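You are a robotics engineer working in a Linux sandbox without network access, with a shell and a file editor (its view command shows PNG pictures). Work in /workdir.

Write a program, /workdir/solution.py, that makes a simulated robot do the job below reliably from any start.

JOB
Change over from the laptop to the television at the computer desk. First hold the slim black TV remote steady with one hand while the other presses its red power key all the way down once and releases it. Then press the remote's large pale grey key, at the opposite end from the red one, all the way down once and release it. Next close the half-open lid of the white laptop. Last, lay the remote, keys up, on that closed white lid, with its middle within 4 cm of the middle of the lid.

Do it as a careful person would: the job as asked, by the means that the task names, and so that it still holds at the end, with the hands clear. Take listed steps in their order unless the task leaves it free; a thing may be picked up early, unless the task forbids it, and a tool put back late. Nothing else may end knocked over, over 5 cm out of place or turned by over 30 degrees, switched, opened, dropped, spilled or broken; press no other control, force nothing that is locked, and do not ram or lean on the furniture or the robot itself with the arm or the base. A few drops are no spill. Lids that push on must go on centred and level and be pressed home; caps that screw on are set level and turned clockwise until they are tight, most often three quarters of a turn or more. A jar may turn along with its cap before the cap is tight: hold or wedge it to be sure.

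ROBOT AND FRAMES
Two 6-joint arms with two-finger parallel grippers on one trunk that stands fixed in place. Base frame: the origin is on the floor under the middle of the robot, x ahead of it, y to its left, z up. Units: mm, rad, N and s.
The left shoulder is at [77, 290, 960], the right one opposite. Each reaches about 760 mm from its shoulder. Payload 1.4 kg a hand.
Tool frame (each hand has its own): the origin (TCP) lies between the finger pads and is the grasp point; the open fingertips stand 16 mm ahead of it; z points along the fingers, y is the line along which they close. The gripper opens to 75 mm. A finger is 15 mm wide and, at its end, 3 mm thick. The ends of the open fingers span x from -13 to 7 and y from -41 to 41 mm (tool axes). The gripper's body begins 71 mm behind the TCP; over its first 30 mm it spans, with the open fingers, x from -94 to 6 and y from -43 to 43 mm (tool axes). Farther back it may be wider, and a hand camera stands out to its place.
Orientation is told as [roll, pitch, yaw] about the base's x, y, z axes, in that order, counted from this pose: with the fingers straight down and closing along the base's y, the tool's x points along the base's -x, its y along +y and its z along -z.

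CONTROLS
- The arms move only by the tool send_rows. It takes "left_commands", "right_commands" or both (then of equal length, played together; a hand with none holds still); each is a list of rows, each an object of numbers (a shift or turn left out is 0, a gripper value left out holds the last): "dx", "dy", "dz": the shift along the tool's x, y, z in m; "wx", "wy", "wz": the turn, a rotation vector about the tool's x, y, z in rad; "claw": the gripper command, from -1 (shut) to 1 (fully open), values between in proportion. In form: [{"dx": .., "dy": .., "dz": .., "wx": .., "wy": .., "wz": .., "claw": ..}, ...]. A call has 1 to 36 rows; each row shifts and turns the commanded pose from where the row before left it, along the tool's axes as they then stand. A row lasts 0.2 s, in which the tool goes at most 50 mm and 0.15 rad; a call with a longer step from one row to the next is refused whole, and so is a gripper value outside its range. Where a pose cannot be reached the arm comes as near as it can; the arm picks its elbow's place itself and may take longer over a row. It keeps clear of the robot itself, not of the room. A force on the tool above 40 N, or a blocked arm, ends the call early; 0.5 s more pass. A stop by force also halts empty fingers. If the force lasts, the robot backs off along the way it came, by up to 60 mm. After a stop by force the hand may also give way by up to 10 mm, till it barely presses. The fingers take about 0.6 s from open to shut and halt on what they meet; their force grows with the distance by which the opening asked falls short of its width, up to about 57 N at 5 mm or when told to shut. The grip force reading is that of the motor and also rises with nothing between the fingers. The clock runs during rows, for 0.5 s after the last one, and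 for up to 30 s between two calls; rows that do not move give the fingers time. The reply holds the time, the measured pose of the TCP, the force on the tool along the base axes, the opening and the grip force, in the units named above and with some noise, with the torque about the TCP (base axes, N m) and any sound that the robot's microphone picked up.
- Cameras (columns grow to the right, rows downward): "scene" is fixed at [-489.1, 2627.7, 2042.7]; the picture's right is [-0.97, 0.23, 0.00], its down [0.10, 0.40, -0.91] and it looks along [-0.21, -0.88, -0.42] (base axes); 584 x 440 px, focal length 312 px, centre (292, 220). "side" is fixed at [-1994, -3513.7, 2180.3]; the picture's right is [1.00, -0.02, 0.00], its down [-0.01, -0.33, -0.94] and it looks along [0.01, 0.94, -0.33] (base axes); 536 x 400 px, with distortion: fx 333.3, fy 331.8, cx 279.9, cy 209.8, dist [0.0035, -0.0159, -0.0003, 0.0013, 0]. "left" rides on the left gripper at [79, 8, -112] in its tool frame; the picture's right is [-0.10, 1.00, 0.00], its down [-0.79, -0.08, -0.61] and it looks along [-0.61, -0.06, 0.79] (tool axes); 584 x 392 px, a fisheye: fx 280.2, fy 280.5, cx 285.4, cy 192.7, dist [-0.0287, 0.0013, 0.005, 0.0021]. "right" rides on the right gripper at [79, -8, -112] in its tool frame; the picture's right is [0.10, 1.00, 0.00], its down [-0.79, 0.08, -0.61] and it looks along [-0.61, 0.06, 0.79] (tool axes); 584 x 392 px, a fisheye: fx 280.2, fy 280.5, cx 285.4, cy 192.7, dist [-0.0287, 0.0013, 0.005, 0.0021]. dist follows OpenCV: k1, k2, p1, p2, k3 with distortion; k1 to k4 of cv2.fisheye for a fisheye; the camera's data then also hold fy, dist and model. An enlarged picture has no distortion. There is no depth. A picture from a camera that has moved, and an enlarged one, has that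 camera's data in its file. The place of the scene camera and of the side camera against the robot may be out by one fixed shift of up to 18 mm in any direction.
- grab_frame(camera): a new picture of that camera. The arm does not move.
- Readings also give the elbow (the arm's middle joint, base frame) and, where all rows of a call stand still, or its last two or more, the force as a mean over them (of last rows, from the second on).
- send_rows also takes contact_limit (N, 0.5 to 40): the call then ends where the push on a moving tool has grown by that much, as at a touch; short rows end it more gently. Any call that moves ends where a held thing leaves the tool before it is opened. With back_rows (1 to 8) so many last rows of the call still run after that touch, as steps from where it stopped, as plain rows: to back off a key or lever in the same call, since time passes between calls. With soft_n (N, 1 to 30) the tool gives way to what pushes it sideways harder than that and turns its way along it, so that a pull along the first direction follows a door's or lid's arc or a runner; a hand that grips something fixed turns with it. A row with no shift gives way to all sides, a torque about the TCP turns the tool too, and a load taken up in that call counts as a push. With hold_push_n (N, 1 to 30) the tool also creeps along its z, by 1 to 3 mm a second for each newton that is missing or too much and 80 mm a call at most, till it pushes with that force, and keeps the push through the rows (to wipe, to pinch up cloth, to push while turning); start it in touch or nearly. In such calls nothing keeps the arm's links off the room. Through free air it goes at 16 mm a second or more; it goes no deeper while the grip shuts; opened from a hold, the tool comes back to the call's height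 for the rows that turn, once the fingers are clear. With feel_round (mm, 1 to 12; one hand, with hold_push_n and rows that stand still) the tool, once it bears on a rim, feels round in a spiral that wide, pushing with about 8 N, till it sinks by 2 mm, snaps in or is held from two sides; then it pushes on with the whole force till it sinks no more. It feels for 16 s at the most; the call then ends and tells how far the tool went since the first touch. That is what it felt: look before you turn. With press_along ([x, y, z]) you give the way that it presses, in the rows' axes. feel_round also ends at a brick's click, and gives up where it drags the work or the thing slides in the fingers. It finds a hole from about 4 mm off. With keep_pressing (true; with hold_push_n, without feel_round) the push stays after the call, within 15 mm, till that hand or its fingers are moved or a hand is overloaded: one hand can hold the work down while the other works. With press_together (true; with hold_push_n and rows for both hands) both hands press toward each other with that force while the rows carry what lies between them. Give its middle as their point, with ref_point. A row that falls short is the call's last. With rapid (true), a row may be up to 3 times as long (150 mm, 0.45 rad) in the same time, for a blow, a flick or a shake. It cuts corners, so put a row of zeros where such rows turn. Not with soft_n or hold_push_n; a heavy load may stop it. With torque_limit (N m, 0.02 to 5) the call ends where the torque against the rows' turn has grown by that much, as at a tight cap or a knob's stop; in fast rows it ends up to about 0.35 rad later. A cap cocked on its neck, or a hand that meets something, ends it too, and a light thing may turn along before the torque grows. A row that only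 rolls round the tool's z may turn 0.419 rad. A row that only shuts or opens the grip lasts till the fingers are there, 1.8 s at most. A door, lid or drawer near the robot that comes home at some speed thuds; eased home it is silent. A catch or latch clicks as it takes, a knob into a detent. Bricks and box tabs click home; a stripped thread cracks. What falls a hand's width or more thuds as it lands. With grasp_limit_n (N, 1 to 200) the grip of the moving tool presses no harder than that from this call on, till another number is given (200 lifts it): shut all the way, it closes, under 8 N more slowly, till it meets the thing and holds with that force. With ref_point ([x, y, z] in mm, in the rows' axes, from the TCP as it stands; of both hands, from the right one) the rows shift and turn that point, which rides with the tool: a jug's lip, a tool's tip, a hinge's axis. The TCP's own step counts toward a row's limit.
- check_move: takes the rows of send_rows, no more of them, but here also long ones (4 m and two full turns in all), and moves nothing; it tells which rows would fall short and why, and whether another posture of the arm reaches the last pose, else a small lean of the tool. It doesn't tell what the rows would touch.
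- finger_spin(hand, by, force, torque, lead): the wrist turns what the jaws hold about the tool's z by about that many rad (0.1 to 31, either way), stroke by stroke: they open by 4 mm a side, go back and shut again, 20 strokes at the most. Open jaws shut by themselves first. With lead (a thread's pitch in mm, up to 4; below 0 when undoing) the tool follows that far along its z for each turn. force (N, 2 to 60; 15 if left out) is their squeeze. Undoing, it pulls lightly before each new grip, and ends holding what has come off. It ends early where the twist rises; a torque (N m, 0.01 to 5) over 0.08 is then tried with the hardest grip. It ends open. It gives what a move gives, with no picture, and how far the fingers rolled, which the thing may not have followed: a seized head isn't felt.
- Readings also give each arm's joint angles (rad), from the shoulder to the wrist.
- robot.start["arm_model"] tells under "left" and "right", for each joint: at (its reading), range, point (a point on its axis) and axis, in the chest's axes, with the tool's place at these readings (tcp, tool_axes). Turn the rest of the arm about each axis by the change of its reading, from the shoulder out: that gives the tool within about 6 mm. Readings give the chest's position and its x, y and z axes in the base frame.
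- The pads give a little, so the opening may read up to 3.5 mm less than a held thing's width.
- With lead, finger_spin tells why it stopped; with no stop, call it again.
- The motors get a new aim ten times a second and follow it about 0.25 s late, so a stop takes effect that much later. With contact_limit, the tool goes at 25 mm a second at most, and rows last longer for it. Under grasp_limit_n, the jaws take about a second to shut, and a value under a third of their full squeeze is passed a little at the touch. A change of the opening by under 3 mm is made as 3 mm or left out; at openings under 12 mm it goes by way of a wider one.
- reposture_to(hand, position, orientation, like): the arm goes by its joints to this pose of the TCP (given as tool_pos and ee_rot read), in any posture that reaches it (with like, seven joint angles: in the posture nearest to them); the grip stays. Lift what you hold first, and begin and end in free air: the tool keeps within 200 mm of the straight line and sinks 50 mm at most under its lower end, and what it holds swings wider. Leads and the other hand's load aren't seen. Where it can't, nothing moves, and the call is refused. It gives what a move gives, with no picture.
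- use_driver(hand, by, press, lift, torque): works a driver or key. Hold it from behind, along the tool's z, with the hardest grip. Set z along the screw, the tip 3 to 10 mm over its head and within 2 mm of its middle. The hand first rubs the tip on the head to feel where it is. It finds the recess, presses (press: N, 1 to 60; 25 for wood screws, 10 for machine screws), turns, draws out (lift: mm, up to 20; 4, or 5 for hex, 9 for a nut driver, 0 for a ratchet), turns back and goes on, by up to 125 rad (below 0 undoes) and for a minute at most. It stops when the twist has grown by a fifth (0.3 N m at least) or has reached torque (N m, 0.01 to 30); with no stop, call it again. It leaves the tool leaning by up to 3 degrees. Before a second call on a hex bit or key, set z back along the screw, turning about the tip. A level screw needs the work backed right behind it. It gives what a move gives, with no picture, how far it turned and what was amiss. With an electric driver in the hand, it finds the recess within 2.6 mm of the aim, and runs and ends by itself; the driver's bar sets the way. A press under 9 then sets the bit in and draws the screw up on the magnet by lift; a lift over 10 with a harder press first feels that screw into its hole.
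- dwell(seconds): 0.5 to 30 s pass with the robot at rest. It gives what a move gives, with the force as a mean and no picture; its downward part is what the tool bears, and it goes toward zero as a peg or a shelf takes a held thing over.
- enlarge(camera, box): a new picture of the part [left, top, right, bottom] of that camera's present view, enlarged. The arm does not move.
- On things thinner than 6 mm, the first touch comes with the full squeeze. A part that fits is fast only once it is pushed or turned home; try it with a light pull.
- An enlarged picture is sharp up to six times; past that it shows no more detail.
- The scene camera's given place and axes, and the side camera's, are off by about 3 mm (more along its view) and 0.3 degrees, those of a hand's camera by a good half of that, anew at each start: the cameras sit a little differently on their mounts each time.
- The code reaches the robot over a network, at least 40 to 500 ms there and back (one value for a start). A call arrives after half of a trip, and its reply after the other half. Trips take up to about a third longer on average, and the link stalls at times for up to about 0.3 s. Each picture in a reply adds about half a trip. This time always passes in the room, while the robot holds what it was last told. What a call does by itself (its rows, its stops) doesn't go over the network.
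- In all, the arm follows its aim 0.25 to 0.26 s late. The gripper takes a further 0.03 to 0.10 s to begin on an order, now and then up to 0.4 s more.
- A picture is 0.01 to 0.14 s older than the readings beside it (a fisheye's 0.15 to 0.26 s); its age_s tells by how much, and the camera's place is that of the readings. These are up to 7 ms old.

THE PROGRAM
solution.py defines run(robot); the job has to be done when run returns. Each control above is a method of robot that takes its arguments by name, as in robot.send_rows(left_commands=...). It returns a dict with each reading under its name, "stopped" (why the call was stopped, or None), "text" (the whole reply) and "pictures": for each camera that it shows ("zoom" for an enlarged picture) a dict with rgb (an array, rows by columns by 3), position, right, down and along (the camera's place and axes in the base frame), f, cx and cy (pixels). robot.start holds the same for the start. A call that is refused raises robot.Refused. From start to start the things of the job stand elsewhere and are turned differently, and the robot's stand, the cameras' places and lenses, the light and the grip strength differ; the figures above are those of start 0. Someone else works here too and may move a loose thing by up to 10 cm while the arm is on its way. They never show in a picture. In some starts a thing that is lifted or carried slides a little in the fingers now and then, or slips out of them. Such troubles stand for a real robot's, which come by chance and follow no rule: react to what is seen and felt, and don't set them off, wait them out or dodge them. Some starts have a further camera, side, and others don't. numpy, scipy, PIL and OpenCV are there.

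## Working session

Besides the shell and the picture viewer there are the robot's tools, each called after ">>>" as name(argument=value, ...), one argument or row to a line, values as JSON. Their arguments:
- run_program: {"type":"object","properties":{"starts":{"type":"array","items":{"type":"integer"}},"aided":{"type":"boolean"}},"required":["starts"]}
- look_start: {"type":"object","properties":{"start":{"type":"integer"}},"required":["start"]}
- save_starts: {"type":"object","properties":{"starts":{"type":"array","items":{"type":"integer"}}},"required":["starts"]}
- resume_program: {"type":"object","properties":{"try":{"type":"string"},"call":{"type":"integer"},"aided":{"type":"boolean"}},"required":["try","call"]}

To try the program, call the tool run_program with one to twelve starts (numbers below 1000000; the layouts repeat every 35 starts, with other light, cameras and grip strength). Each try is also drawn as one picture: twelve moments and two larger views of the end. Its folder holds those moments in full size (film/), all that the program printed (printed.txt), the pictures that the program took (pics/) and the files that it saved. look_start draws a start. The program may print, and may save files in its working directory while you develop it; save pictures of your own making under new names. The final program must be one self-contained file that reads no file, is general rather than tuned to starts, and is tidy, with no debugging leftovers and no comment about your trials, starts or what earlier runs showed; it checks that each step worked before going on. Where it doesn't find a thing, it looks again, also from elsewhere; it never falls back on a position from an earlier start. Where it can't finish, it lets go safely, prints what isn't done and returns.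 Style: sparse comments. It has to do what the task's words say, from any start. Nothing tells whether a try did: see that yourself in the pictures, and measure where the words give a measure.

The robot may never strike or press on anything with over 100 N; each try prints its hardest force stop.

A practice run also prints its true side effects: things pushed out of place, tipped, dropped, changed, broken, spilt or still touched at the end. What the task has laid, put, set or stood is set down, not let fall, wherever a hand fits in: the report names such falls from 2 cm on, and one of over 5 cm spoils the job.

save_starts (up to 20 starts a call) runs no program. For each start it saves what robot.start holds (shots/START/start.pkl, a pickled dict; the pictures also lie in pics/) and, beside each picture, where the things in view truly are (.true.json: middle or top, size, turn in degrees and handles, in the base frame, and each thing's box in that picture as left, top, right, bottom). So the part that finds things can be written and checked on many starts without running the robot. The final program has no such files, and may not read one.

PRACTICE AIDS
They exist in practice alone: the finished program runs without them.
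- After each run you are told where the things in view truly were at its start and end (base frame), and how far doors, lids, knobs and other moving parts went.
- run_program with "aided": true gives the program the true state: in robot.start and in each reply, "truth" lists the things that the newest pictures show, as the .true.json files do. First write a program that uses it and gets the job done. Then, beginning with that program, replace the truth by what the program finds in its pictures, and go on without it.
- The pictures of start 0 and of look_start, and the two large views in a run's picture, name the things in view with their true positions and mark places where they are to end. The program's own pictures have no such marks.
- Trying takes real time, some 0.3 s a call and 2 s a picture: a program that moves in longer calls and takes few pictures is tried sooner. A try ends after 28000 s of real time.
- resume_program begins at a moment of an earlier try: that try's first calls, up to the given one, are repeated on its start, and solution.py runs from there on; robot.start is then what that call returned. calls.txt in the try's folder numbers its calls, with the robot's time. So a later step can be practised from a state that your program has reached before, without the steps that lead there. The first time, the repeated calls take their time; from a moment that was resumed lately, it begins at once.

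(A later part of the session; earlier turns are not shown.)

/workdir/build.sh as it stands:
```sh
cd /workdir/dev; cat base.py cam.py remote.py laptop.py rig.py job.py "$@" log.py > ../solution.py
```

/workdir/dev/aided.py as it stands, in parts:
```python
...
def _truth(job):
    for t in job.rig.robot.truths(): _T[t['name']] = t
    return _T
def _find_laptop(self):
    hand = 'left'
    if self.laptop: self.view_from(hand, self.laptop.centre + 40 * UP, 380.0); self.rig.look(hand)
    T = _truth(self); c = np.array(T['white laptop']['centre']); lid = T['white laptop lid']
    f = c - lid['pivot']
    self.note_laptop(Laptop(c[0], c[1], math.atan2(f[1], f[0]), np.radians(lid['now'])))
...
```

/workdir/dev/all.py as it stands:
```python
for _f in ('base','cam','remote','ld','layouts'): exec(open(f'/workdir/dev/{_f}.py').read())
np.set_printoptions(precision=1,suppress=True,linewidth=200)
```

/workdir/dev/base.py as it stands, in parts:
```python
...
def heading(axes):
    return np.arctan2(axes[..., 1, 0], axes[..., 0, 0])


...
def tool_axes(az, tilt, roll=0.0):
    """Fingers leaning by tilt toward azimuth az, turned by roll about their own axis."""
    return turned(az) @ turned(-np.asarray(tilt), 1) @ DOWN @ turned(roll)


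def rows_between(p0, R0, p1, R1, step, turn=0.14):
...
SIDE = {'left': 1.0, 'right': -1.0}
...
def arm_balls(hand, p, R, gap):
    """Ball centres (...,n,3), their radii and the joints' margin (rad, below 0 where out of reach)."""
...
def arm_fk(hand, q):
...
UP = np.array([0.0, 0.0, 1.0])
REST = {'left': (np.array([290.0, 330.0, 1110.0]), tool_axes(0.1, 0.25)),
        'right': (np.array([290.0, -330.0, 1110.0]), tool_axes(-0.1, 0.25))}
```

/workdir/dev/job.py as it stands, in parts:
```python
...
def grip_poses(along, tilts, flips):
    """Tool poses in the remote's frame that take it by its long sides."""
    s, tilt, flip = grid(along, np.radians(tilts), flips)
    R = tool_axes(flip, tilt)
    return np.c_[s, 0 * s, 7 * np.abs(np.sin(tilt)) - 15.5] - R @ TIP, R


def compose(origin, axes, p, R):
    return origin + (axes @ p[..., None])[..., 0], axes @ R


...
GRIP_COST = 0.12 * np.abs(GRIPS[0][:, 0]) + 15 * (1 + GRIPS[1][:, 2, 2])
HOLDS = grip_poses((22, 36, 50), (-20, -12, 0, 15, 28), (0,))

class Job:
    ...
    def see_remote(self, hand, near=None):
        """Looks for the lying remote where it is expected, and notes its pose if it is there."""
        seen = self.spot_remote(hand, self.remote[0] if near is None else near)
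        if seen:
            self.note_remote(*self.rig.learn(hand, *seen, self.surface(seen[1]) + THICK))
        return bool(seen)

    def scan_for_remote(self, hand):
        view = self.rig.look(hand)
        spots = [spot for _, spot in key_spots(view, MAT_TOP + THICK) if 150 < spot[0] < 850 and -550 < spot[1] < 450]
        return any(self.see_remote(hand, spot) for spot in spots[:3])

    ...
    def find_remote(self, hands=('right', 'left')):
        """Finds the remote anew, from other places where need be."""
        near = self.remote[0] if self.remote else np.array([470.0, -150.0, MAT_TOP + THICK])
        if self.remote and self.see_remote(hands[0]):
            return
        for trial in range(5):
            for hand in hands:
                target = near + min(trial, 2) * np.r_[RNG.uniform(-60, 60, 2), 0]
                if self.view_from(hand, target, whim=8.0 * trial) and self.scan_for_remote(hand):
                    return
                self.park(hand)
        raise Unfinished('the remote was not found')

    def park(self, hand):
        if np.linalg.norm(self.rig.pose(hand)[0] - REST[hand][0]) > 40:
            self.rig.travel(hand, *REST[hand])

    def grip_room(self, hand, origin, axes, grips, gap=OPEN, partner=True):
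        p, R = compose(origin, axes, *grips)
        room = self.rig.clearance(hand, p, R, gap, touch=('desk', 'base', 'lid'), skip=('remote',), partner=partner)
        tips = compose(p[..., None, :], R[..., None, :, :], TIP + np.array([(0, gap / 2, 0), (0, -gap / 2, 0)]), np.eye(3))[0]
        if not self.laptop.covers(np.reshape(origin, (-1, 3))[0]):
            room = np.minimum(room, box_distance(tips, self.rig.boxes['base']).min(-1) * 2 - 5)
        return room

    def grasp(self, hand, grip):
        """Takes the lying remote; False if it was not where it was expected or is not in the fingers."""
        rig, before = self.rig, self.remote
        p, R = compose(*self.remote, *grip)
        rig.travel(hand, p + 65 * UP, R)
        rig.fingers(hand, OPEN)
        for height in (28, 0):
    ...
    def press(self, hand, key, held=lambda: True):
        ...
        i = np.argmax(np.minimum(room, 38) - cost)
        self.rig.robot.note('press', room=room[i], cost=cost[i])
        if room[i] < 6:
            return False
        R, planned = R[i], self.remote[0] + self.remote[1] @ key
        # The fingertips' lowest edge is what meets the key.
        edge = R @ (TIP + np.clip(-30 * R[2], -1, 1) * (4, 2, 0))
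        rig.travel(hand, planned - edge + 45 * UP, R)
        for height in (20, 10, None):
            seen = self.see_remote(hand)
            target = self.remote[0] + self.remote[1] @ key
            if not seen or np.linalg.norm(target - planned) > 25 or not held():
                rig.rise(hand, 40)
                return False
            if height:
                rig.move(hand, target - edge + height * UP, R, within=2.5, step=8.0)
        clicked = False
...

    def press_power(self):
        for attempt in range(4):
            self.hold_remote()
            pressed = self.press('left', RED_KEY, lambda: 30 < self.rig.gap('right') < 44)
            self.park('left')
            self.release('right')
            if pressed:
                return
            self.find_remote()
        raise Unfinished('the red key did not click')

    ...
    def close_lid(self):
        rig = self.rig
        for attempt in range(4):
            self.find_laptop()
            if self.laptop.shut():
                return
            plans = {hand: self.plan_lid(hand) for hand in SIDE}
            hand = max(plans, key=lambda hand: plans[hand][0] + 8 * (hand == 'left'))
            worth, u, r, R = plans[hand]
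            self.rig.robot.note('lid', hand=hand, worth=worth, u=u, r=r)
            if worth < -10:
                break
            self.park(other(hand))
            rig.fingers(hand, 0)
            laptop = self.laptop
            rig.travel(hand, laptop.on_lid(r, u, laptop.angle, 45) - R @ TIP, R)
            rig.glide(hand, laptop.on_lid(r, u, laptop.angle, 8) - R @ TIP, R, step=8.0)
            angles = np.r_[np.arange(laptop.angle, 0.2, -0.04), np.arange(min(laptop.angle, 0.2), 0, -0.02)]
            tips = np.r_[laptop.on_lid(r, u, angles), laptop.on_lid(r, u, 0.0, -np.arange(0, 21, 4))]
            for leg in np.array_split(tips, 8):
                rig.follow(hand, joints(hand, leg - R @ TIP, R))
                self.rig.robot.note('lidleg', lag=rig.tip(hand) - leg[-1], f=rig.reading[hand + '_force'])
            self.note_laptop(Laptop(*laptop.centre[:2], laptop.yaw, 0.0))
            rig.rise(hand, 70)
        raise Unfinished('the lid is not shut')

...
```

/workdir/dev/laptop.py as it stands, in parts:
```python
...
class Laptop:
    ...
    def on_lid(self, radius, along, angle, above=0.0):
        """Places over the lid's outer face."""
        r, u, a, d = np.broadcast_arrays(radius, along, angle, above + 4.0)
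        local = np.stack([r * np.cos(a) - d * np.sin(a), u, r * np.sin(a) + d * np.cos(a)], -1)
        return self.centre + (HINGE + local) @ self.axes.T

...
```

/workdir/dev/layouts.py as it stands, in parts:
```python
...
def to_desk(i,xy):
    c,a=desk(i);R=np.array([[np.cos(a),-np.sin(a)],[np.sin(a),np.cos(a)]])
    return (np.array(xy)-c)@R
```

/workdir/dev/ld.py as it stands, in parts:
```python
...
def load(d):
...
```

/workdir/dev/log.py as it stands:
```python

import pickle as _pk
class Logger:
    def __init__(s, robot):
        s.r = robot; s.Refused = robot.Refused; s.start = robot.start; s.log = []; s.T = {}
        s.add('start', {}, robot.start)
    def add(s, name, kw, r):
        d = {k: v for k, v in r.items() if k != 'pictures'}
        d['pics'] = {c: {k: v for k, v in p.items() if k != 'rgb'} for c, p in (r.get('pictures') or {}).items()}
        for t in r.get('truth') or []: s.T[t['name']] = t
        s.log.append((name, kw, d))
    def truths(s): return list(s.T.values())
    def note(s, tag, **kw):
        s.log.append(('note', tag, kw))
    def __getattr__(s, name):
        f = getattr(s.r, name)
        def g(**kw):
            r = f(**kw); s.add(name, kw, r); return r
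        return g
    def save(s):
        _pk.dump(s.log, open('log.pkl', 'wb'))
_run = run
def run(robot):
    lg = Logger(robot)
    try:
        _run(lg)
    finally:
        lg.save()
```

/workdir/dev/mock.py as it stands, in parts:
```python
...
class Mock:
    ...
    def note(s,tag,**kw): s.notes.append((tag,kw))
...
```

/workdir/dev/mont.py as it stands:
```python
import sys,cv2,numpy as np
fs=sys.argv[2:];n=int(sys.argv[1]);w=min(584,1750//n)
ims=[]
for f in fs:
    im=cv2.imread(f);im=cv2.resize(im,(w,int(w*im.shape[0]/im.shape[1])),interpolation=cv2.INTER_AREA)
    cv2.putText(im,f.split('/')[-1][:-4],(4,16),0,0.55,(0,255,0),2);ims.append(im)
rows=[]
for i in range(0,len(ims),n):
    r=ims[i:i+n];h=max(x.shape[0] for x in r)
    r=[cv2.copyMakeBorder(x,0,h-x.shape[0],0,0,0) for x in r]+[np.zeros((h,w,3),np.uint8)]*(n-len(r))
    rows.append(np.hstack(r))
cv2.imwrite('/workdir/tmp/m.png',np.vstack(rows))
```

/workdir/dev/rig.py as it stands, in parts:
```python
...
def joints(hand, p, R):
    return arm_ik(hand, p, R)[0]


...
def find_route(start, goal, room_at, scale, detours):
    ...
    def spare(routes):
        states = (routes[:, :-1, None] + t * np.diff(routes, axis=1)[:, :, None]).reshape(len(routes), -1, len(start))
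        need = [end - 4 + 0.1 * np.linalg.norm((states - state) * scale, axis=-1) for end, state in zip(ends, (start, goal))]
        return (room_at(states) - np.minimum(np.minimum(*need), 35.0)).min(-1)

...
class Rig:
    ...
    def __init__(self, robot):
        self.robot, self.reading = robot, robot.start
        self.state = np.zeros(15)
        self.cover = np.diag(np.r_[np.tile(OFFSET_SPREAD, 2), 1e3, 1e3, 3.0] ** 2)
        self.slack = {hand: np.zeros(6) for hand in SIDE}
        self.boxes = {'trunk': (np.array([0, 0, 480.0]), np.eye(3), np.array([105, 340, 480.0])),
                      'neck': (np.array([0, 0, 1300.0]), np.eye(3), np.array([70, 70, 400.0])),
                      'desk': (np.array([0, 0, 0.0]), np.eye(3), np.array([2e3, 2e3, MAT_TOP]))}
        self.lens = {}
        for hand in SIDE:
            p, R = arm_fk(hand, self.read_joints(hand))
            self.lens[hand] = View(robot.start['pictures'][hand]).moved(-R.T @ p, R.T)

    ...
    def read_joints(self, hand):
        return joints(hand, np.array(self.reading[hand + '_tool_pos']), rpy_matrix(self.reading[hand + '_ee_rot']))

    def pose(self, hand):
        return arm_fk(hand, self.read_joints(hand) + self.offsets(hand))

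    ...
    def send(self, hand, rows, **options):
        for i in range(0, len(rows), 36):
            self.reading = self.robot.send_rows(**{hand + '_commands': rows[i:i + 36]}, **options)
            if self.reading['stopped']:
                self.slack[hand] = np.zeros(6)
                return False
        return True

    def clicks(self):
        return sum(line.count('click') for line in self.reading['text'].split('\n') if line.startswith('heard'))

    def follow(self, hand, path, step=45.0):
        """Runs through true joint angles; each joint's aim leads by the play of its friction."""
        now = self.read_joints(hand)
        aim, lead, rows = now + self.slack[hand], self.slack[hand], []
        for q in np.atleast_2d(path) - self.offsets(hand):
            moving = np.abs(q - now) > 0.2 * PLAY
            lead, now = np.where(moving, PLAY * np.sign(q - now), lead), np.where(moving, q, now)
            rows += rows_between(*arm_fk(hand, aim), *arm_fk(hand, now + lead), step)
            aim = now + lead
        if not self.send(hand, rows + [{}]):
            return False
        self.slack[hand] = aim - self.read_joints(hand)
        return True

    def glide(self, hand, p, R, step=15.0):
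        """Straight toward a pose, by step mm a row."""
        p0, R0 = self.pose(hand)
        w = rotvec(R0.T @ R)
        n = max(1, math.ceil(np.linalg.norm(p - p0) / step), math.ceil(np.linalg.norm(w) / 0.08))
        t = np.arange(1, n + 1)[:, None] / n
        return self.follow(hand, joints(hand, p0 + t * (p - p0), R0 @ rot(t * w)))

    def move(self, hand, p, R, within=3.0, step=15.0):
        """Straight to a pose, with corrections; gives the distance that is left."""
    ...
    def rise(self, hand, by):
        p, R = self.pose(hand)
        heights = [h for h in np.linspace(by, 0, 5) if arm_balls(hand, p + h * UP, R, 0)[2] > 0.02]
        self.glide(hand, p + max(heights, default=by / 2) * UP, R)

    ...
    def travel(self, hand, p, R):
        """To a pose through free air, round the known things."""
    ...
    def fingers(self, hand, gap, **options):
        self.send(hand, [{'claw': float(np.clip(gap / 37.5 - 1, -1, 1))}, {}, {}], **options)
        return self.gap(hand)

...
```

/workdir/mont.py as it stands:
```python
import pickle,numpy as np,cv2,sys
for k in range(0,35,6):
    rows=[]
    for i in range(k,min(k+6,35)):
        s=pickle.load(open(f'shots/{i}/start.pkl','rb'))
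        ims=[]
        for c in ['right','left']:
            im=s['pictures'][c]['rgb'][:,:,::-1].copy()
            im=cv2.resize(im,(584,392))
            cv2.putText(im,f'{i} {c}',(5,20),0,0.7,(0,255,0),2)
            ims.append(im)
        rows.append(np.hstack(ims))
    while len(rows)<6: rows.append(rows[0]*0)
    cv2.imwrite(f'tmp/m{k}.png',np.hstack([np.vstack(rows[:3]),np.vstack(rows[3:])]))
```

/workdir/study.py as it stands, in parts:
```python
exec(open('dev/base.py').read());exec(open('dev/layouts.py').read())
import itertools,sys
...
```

```bash
cd /workdir; python3 - <<'E'
s=open('dev/base.py').read()
a=s.index("REST = {")
s=s[:a]+'''REST = {hand: (np.array([300.0, 330.0 * side, 1095.0]), tool_axes(0.1 * side, 0.48)) for hand, side in SIDE.items()}
LOOKOUT = {hand: (np.array([300.0, 190.0 * side, 1085.0]), tool_axes(-0.15 * side, 0.42)) for hand, side in SIDE.items()}
'''
open('dev/base.py','w').write(s)
s=open('dev/rig.py').read()
s=s.replace('''        need = [end - 4 + 0.1 * np.linalg.norm((states - state) * scale, axis=-1) for end, state in zip(ends, (start, goal))]
''','''        away = [np.linalg.norm((states - state) * scale, axis=-1) for state in (start, goal)]
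        need = [np.minimum(end + far, max(end, 0) + 0.1 * far) - 4 for end, far in zip(ends, away)]
''')
open('dev/rig.py','w').write(s)
s=open('dev/aided.py').read()
a=s.index("    for hand in SIDE:\n        rig.fingers");b=s.index("    T = _truth(self)\n    if 'grey")
s=s[:a]+'''    seen = []
    for hand in SIDE:
        rig.fingers(hand, 0)
        seen.append(self.scan_for_remote(hand))
    for hand in SIDE:
        rig.travel(hand, *LOOKOUT[hand])
    seen += [self.scan_for_remote(hand) for hand in SIDE]
'''+s[b:]
open('dev/aided.py','w').write(s)
E
(V=v python3 dev/mock.py 0 $(seq 0 17) > tmp/a.txt 2>&1 &  V=v python3 dev/mock.py 0 $(seq 18 34) > tmp/b.txt 2>&1; wait); cat tmp/a.txt tmp/b.txt
```

```text
0 off 0 r/l1 g/r0  plan [(34, 0, 1)] pr [39, 47] lid [('l', 33)] lay [('r', 42, 0)] m32 b40 a38 j-4 l18 r99 71 24 4s
1 off 0 r/l1 g/r0  plan [(16, 1, 0), (26, 0, 1)] pr [32, 43] lid [('l', 33)] lay [('l', 45, 0)] m16 b37 a28 j9 l15 r30 88 34 7s
2 off 1 r/l1 g/r0  plan [(25, 1, 0), (35, 0, 1)] pr [39, 47] lid [('l', 30)] lay [('l', 40, 0)] m32 b55 a37 j6 l18 r19 85 33 4s
3 off 0 r/l1 g/r0  plan [(26, 1, 0), (35, 0, 1)] pr [38, 47] lid [('l', 20)] lay [('r', 39, 0)] m26 b81 a36 j4 l10 r63 87 33 4s
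4 off 0 r/l1 g/r0  plan [(28, 1, 0), (36, 0, 1)] pr [45, 47] lid [('l', 33)] lay [('l', 41, 0)] m27 b87 a44 j9 l19 r48 83 33 4s
5 off 0 r/l1 g/r0  plan [(26, 1, 0), (36, 0, 1)] pr [43, 47] lid [('l', 31)] lay [('l', 37, 0)] m30 b70 a39 j10 l29 r42 86 34 3s
6 off 0 r/l1 g/r0  plan [(22, 1, 0), (34, 0, 1)] pr [38, 47] lid [('l', 31)] lay [('r', 42, 0)] m55 b45 a38 j4 l23 r40 87 34 4s
7 off 0 r/l1 g/r0  plan [(27, 1, 0), (36, 0, 1)] pr [42, 47] lid [('l', 30)] lay [('l', 40, 0)] m34 b99 a40 j11 l17 r44 85 33 3s
8 off 0 r/l1 g/r0  plan [(22, 1, 1)] pr [27, 43] lid [('l', 33)] lay [('l', 45, 0)] m5 b25 a23 j8 l23 r31 79 29 4s
Not done: press the red key, press the grey key, close the lid, lay the remote on the lid (the remote is out of reach).
9 off 313  plan [(28, 1, 0)] pr [] lid [] lay [] m449 b410 a251 j9 l163 6 4 1s
10 off 0 r/l1 g/r0  plan [(26, 1, 0), (36, 0, 1)] pr [40, 47] lid [('l', 32)] lay [('l', 41, 0)] m25 b89 a44 j0 l15 r63 85 33 3s
11 off 0 r/l1 g/r0  plan [(25, 1, 0), (35, 0, 1)] pr [40, 47] lid [('l', 31)] lay [('l', 41, 0)] m26 b49 a38 j1 l29 r48 83 33 3s
12 off 0 r/l1 g/r0  plan [(24, 1, 0), (35, 0, 1)] pr [35, 47] lid [('l', 29)] lay [('r', 34, 0)] m70 b103 a34 j0 l26 r49 88 34 3s
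13 off 0 r/l1 g/r0  plan [(28, 1, 0), (36, 0, 1)] pr [44, 47] lid [('l', 31)] lay [('r', 40, 0)] m34 b42 a41 j3 l19 r19 85 33 3s
14 off 0 r/l1 g/r0  plan [(27, 1, 0), (35, 0, 1)] pr [42, 47] lid [('l', 30)] lay [('l', 41, 0)] m31 b40 a35 j10 l19 r60 84 32 3s
15 off 0 r/l1 g/r0  plan [(25, 1, 0), (35, 0, 1)] pr [38, 47] lid [('l', 32)] lay [('r', 39, 0)] m26 b81 a36 j4 l23 r68 88 34 4s
16 off 0 r/l1 g/r0  plan [(27, 1, 0), (35, 0, 1)] pr [42, 47] lid [('l', 31)] lay [('l', 43, 0)] m30 b49 a33 j7 l16 r56 85 33 4s
17 off 0 r/l1 g/r0  plan [(26, 1, 0), (36, 0, 1)] pr [42, 47] lid [('l', 31)] lay [('l', 40, 0)] m34 b99 a40 j10 l24 r38 86 34 3s
18 off 0 r/l1 g/r0  plan [(26, 1, 0), (35, 0, 1)] pr [42, 47] lid [('l', 31)] lay [('r', 41, 0)] m27 b82 a45 j4 l15 r39 87 34 4s
19 off 0 r/l1 g/r0  plan [(27, 1, 0), (37, 0, 1)] pr [41, 47] lid [('l', 33)] lay [('l', 44, 0)] m58 b68 a42 j7 l19 r71 86 35 4s
20 off 0 r/l1 g/r0  plan [(36, 0, 1)] pr [42, 47] lid [('l', 30)] lay [('l', 43, 0)] m74 b58 a34 j4 l27 r108 71 25 2s
21 off 0 r/l1 g/r0  plan [(25, 1, 0), (35, 0, 1)] pr [46, 47] lid [('l', 33)] lay [('r', 41, 0)] m27 b47 a47 j10 l20 r35 86 33 4s
22 off 0 r/l1 g/r0  plan [(18, 1, 0), (26, 0, 1)] pr [32, 43] lid [('l', 34)] lay [('l', 45, 0)] m16 b44 a28 j9 l28 r30 85 33 5s
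23 off 1 r/l1 g/r0  plan [(27, 1, 0), (36, 0, 1)] pr [39, 47] lid [('l', 28)] lay [('l', 40, 0)] m32 b55 a37 j6 l16 r41 85 33 4s
24 off 0 r/l1 g/r0  plan [(27, 1, 0), (37, 0, 1)] pr [47, 47] lid [('l', 33)] lay [('l', 43, 0)] m37 b49 a46 j3 l16 r54 84 33 3s
25 off 0 r/l1 g/r0  plan [(26, 1, 0), (36, 0, 1)] pr [46, 47] lid [('l', 33)] lay [('l', 41, 0)] m27 b62 a44 j8 l20 r45 86 35 3s
26 off 0 r/l1 g/r0  plan [(18, 1, 0), (26, 0, 1)] pr [32, 43] lid [('l', 32)] lay [('l', 45, 0)] m16 b44 a28 j4 l24 r30 87 34 5s
27 off 0 r/l1 g/r0  plan [(27, 1, 0), (35, 0, 1)] pr [42, 47] lid [('l', 30)] lay [('l', 43, 0)] m65 b49 a37 j6 l20 r99 85 33 4s
28 off 0 r/l1 g/r0  plan [(26, 1, 0), (37, 0, 1)] pr [38, 47] lid [('l', 33)] lay [('l', 41, 0)] m34 b49 a39 j9 l17 r37 88 35 4s
29 off 0 r/l1 g/r0  plan [(27, 1, 1)] pr [24, 47] lid [('l', 33)] lay [('r', 41, 0)] m31 b35 a26 j6 l20 r80 79 30 4s
30 off 1 r/l1 g/r0  plan [(26, 1, 0), (36, 0, 1)] pr [40, 47] lid [('l', 31)] lay [('l', 40, 0)] m34 b61 a38 j10 l18 r38 86 34 3s
31 off 0 r/l1 g/r0  plan [(25, 1, 0), (36, 0, 1)] pr [43, 47] lid [('l', 33)] lay [('r', 41, 0)] m55 b50 a43 j1 l18 r66 84 34 4s
32 off 1 r/l1 g/r0  plan [(27, 1, 0), (36, 0, 1)] pr [45, 47] lid [('l', 33)] lay [('l', 40, 0)] m34 b70 a43 j9 l24 r52 85 33 3s
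33 off 0 r/l1 g/r0  plan [(28, 1, 0), (36, 0, 1)] pr [40, 47] lid [('l', 33)] lay [('r', 40, 0)] m34 b90 a42 j7 l18 r22 85 33 4s
34 off 0 r/l1 g/r0  plan [(27, 1, 0), (37, 0, 1)] pr [45, 47] lid [('l', 31)] lay [('l', 41, 0)] m47 b60 a44 j6 l19 r56 85 33 4s
```

```bash
cd /workdir; cat > t.py <<'E'
__name__='x'
exec(open('dev/mock.py').read())
for i,seed in [(9,None)]+[(i,s) for s in (100,200,300) for i in range(35)]:
    m=Mock(i,seed);j=Job(m);j.survey()
    o,A=j.remote;out=[]
    for h in SIDE:
        w=j.grip_room(h,o,A,GRIPS,partner=False);k=w.argmax()
        p,R=compose(o,A,*GRIPS);mg=arm_balls(h,p,R,60)[2]
        out.append((round(w[k]),int((w>5).sum()),int((mg>0).sum())))
    if max(x[0] for x in out)<14 or seed is None: print(i,seed,o,to_desk(i,o[:2]),round(np.degrees(heading(A))),out)
E
python3 t.py
```

```text
9 None [ 611. -117.  760.] [-110.  -29.] -54 [(38, 2, 2), (-100, 0, 0)]
1 100 [ 429.7 -181.1  760. ] [ 61.4 113.6] 3 [(-11, 0, 6), (-19, 0, 33)]
29 100 [496.5 -61.8 760. ] [-74.5 176.2] 8 [(11, 1, 14), (11, 1, 22)]
1 200 [ 439.1 -145.7  760. ] [ 43.  145.3] -11 [(11, 1, 11), (11, 1, 33)]
23 200 [ 618.6 -108.9  760. ] [ -2.4 129.1] -29 [(-12, 0, 2), (7, 1, 10)]
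31 200 [523.6 -65.9 760. ] [-97.4 172.1] -12 [(8, 1, 13), (8, 2, 21)]
```

```bash
cd /workdir; cat > dev/show.py <<'E'
import sys,pickle,glob,numpy as np
np.set_printoptions(precision=1,suppress=True,linewidth=220)
d=glob.glob('/workdir/runs/'+sys.argv[1]+'*')[0];L=pickle.load(open(d+'/log.pkl','rb'))
want=sys.argv[2].split(',') if len(sys.argv)>2 else None
n=0;T={}
def f(v):
    if isinstance(v,(float,np.floating)): return '%.1f'%v
    if isinstance(v,(tuple,list)): return '('+' '.join(map(f,v))+')'
    return str(v)
for name,kw,r in L:
    if name=='note':
        if not want or kw in want: print(n,kw,' '.join(k+'='+f(v) for k,v in r.items()))
        continue
    n+=name!='start'
    x=[l for l in r.get('text','').split('\n') if l.startswith('heard')]
    if (r.get('stopped') or (x and 'click' not in x[0]) or (x and x[0].count('click')>1)): print(n,name,'t=%.0f'%r.get('time',0),r.get('stopped'),x)
E
bash build.sh aided.py
```

```text
(no output)
```

>>> run_program(
  starts=[19],
  aided=true,
)

```text
start 19: the program ran to its end; ended at 237 s after 128 calls; force stops 0; side effects: none; picture: runs/012_start19/film.png
truly, at the start (base frame, mm): tv remote middle [399.0, -95.0, 751.0], turned 88.0 degrees; badge press middle [-4130.0, -160.0, 895.0], turned 90.0 degrees; tv remote power key middle [343.0, -93.0, 760.0], slid to -0.0 (shut 0.0, open 2.0); tv remote source key middle [454.0, -97.0, 760.0], slid to -0.0 (shut 0.0, open 2.0); white laptop lid middle [538.0, 179.0, 823.0], turned to 44.7 degrees (shut 0.0, open 110.0); white laptop middle [508.0, 183.0, 745.0], turned -88.0 degrees; computer mouse middle [530.0, -250.0, 760.0], turned 0.0 degrees; earbud case middle [410.0, 440.0, 760.0], turned -70.0 degrees; cracker middle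 [464.0, 450.0, 765.0], turned -74.0 degrees; cracker middle [464.0, 450.0, 757.0], turned -76.0 degrees; grey mouse pad middle [521.0, -188.0, 741.0], turned -3.0 degrees; cracker middle [464.0, 450.0, 748.0], turned -78.0 degrees; cracker tray middle [463.0, 455.0, 752.0], turned -78.0 degrees
truly, at the end (base frame, mm): tv remote middle [502.0, 182.0, 765.0], turned -1.0 degrees; badge press middle [-4130.0, -160.0, 895.0], turned 90.0 degrees; tv remote power key middle [503.0, 238.0, 775.0], slid to -0.0 (shut 0.0, open 2.0); tv remote source key middle [501.0, 127.0, 775.0], slid to -0.0 (shut 0.0, open 2.0); white laptop lid middle [509.0, 178.0, 754.0], turned to -0.0 degrees (shut 0.0, open 110.0); white laptop middle [508.0, 183.0, 745.0], turned -88.0 degrees; earbud case middle [410.0, 440.0, 760.0], turned -70.0 degrees; cracker middle [464.0, 450.0, 765.0], turned -74.0 degrees; cracker middle [464.0, 450.0, 757.0], turned -76.0 degrees; cracker middle [464.0, 450.0, 748.0], turned -78.0 degrees; cracker tray middle [463.0, 455.0, 752.0], turned -78.0 degrees; black bottle cap middle [638.0, -142.0, 981.0], turned 0.0 degrees; computer mouse middle [530.0, -250.0, 760.0], turned 0.0 degrees; cracker middle [439.0, 567.0, 754.0], turned -78.0 degrees; grey mouse pad middle [521.0, -188.0, 741.0], turned -3.0 degrees
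truly, parts that move: tv remote power key slides from 0 (shut) to 2 (open) mm: -0 at the start, -0 to 1.9 on the way, -0 at the end; tv remote source key slides from 0 (shut) to 2 (open) mm: -0 at the start, -0 to 2 on the way, -0 at the end; white laptop lid turns from 0 (shut) to 110 (open) degrees: 44.7 at the start, -0 to 44.7 on the way, -0 at the end
```

```bash
cd /workdir; python3 dev/show.py 012_start19; cat runs/012_start19/printed.txt
```

```text
12 plan score=27.4 plan=(True [ 374.3 -120.2  760. ] -1.5 10 False)
36 plan score=37.3 plan=(False [ 374.1 -121.6  759.9] 0.0 10 True)
45 press room=38.7 cost=0.7
53 down at=[-2.  -0.4  5.4] clicks=0
54 down at=[ 1.1 -0.2  5.8] clicks=0
55 down at=[2.9 3.7 2.6] clicks=0
56 down at=[-0.2  1.4  1. ] clicks=1
57 down+ at=[1.1 0.2 0.1] clicks=0
58 up clicks=0
64 press room=47.0 cost=0.7
71 down at=[-0.3  1.6  6.8] clicks=0
72 down at=[-0.   1.9  4.1] clicks=0
73 down at=[-0.9  1.3  2.3] clicks=0
74 down at=[ 2.5 -2.7 -1.1] clicks=0
75 down at=[ 0.8 -1.9 -1.7] clicks=0
76 down at=[ 1.8 -1.6 -1.9] clicks=1
77 down+ at=[ 1.  -1.8 -3.1] clicks=0
78 up clicks=0
81 lid hand=left worth=32.9 u=0 r=165
85 lidleg lag=[11.7 -2.3  5.5] f=(5.8 -0.6 0.9)
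86 lidleg lag=[ 9.7 -1.7  4.9] f=(4.2 0.4 0.5)
87 lidleg lag=[ 9.4 -1.9  5.3] f=(-2.1 0.9 1.2)
88 lidleg lag=[ 9.  -2.3  6.3] f=(1.4 0.6 1.6)
89 lidleg lag=[ 8.6 -2.1  5.7] f=(0.1 0.3 2.2)
90 lidleg lag=[ 8.4 -1.8  7.5] f=(1.5 0.2 2.6)
91 send_rows t=167 None ['heard: thud']
91 lidleg lag=[ 7.9 -0.8  8.6] f=(-0.1 -0.3 4.4)
92 lidleg lag=[ 7.4 -2.4 20. ] f=(-3.1 1.0 12.0)
97 lay hand=left worth=44.3 short=0 turn=0.0 grip=[-3.3  0.   1.6]
```

View /workdir/runs/012_start19/film.png

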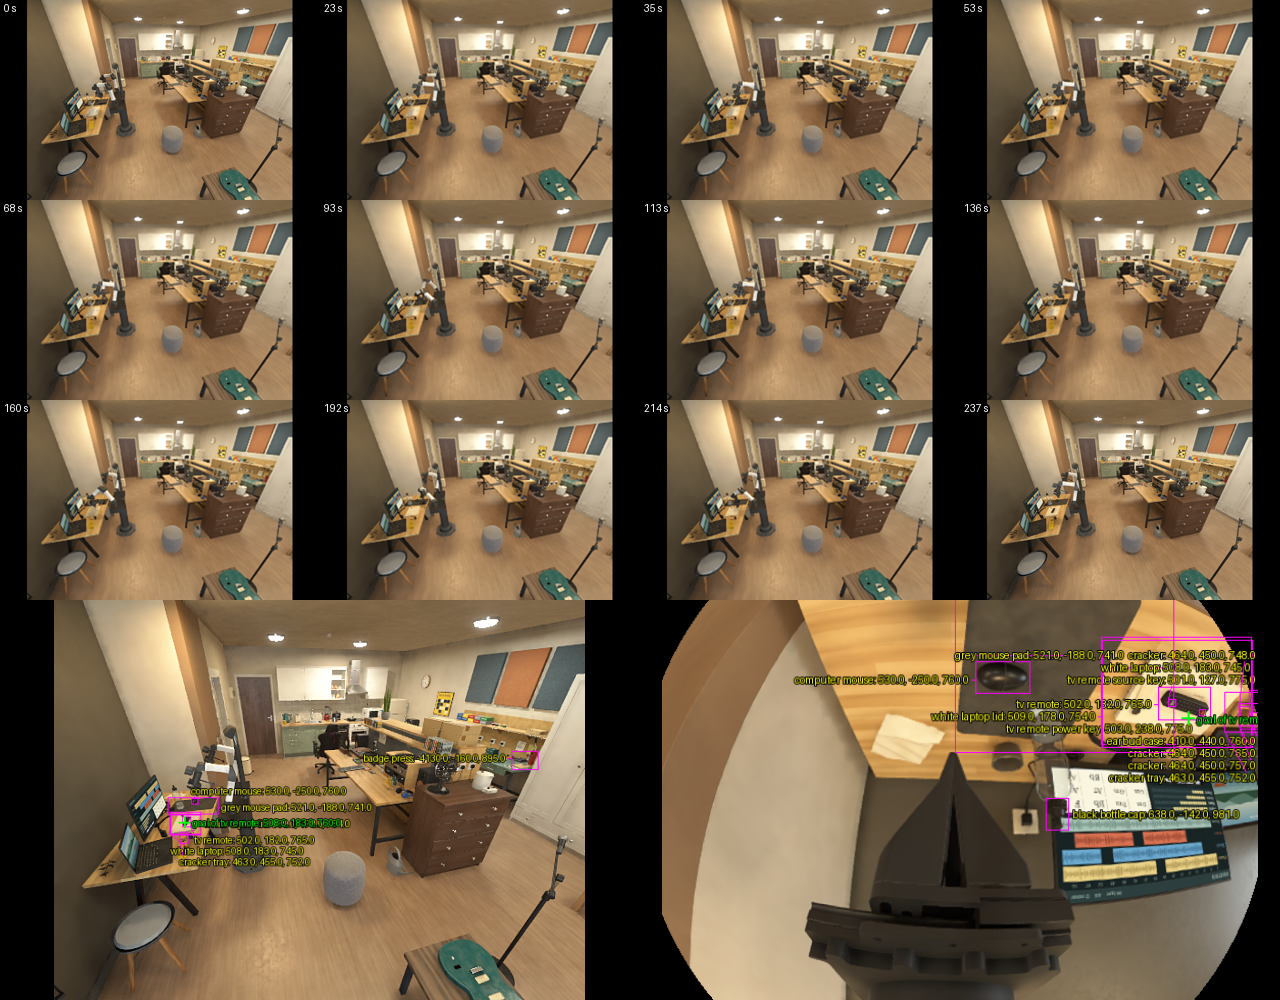

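```bash
cd /workdir; ls runs/012_start19/pics/ | grep png | tr '\n' ' '; cat > t.py <<'E'
exec(open('dev/all.py').read())
L=load('runs/012_start19');n=0;F=[]
for name,kw,r in L:
    if name=='note':continue
    n+=name!='start'
    if 84<=n<=93: print(n,[t['now'] for t in r.get('truth',[]) if 'lid' in t['name']],end=' ')
    if name=='enlarge' and (n in range(17,70) or n>98): F.append(r['pics']['zoom']['file'])
print(len(F));os.system('python3 dev/mont.py 7 '+' '.join(F))
E
python3 t.py
```

```text
000_left.png 000_right.png 000_scene.png 000_side.png 002_left.png 003_zoom.png 006_right.png 007_zoom.png 011_left.png 012_zoom.png 013_right.png 014_zoom.png 020_zoom.png 022_zoom.png 026_zoom.png 028_zoom.png 031_zoom.png 033_zoom.png 036_zoom.png 041_zoom.png 045_zoom.png 049_zoom.png 051_zoom.png 055_zoom.png 060_zoom.png 062_zoom.png 065_zoom.png 078_zoom.png 082_zoom.png 085_zoom.png 087_zoom.png 101_left.png 118_left.png 119_zoom.png 126_zoom.png 131_zoom.png 136_zoom.png 138_zoom.png 140_zoom.png 143_zoom.png 145_zoom.png 147_zoom.png 151_zoom.png 155_zoom.png 84 [44.5] 85 [38.5] 86 [29.0] 87 [20.4] 88 [12.9] 89 [8.3] 90 [4.4] 91 [-0.0] 92 [-0.0] 93 [-0.0] 27
```

View /workdir/tmp/m.png

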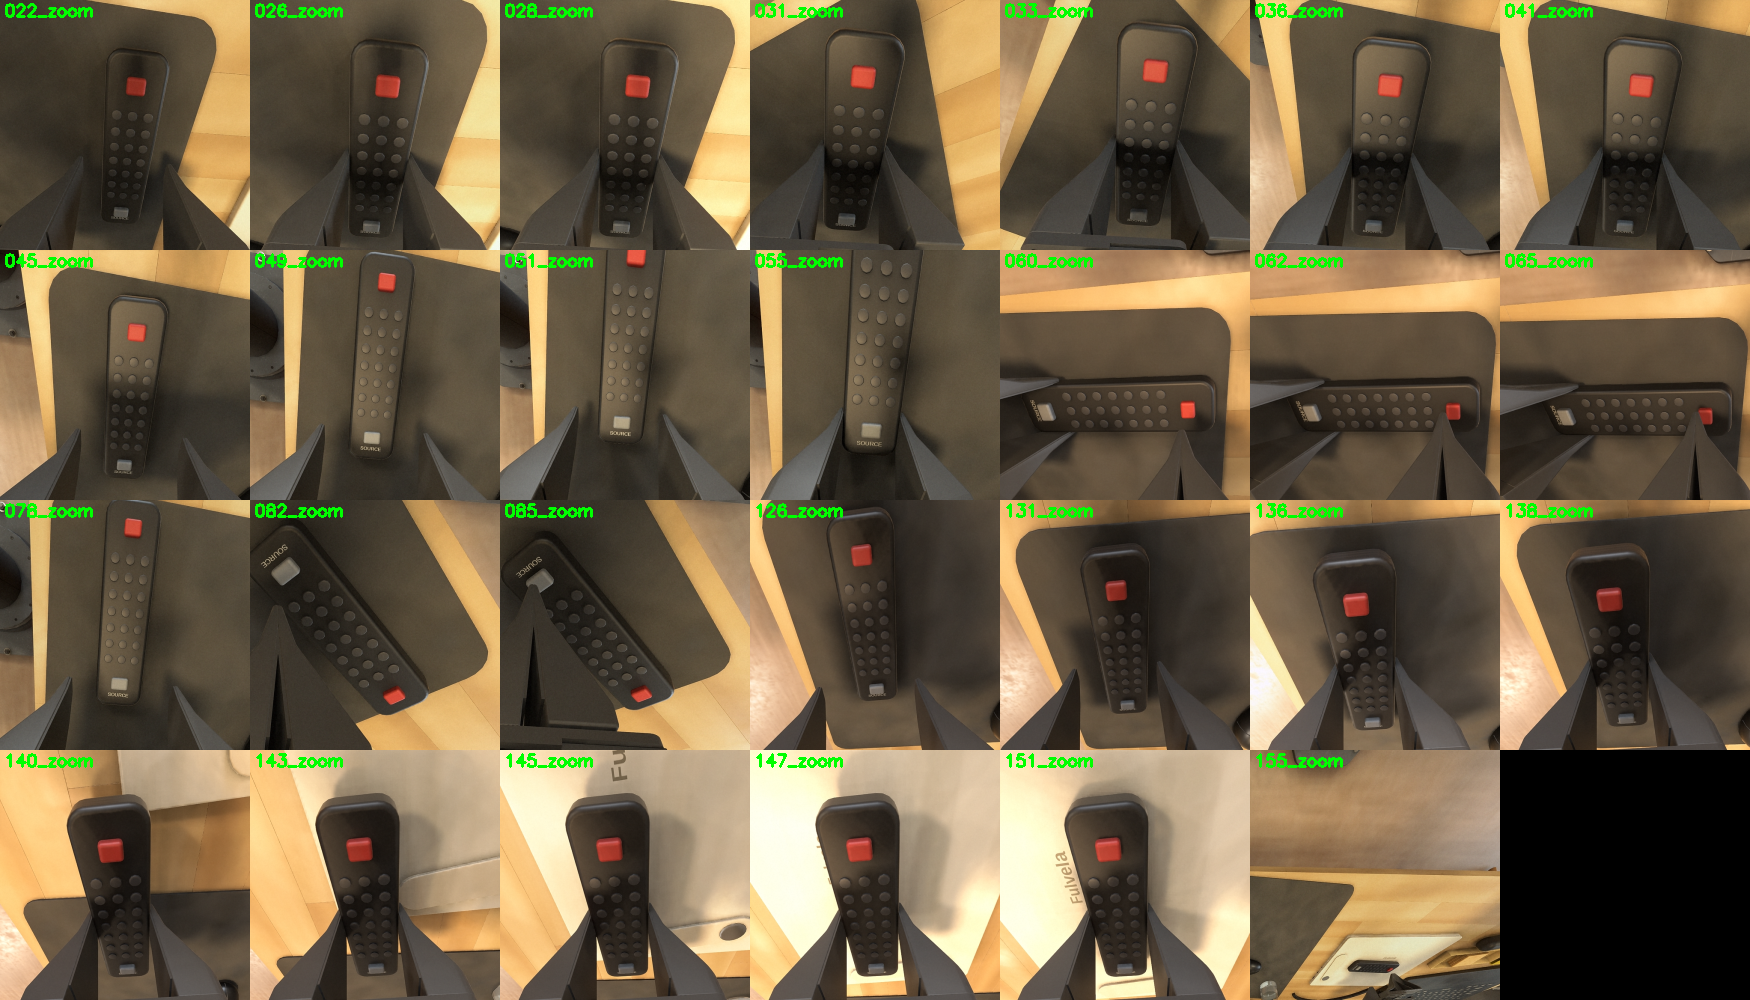

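```bash
cd /workdir; python3 - <<'E'
s=open('dev/rig.py').read()
s=s.replace('''        self.slack[hand] = aim - self.read_joints(hand)
        return True

''','''        self.slack[hand] = aim - self.read_joints(hand)
        self.robot.note('follow', hand=hand, q0=q0, q1=self.read_joints(hand), aim=aim, lead=lead, want=now, n=len(rows))
        return True

    def nudge(self, hand, shift):
        """Shifts the aim alone, so that the arm goes on as it went, or presses harder."""
        p, R = arm_fk(hand, self.read_joints(hand) + self.slack[hand])
        if self.send(hand, rows_between(p, R, p + shift, R, 4.0) + [{}]):
            self.slack[hand] = joints(hand, p + shift, R) - self.read_joints(hand)

''').replace("        now = self.read_joints(hand)\n        aim, lead","        q0 = now = self.read_joints(hand)\n        aim, lead")
open('dev/rig.py','w').write(s)
s=open('dev/job.py').read()
a=s.index("        for height in (20, 10, None):");b=s.index("    def press_power")
s=s[:a]+'''        for trial in range(5):
            seen = self.see_remote(hand)
            target = self.remote[0] + self.remote[1] @ key - edge
            off = rig.pose(hand)[0] - target
            if not seen or np.linalg.norm(target + edge - planned) > 25 or not held():
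                rig.rise(hand, 40)
                return False
            if off[2] < 25 and np.hypot(*off[:2]) < 1.5 + 0.5 * trial:
                break
            rig.move(hand, target + 15 * UP, R, within=1.5, step=8.0)
        p, R = rig.pose(hand)
        rig.glide(hand, np.r_[p[:2], target[2] + 7], R, step=4.0)
        for _ in range(14):
            self.rig.robot.note('down', at=(rig.pose(hand)[0] - target) @ self.remote[1], clicks=rig.clicks())
            if rig.clicks() or rig.pose(hand)[0][2] < target[2] - 7:
                break
            rig.nudge(hand, -2 * UP)
        clicked = rig.clicks() > 0
        if clicked:
            rig.nudge(hand, -8 * UP)
            self.rig.robot.note('down+', at=(rig.pose(hand)[0] - target) @ self.remote[1], clicks=rig.clicks())
        rig.glide(hand, rig.pose(hand)[0] + 45 * UP, R, step=8.0)
        self.rig.robot.note('up', clicks=rig.clicks())
        return clicked

'''+s[b:]
s=s.replace("angles = np.r_[np.arange(laptop.angle, 0.2, -0.04), np.arange(min(laptop.angle, 0.2), 0, -0.02)]","angles = np.r_[np.arange(laptop.angle, 0.16, -0.04), np.arange(min(laptop.angle, 0.16), 0, -0.008)]")
s=s.replace("laptop.on_lid(r, u, 0.0, -np.arange(0, 21, 4))]","laptop.on_lid(r, u, 0.0, -np.r_[0:9:1.3, 10:21:3])]")
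s=s.replace("HOLDS = grip_poses((22, 36, 50),","HOLDS = grip_poses((22, 34, 46),")
open('dev/job.py','w').write(s)
E
bash build.sh aided.py; python3 dev/mock.py 0 0 1
```

```text
0 off 0 r/l1 g/r0  plan [(35, 0, 1)] pr [39, 47] lid [('l', 33)] lay [('r', 42, 0)] m26 b38 a36 j4 l18 r99 68 22 3s
1 off 0 r/l1 g/r0  plan [(16, 1, 0), (25, 0, 1)] pr [42, 47] lid [('l', 33)] lay [('l', 45, 0)] m29 b31 a38 j5 l15 r37 84 31 6s
```

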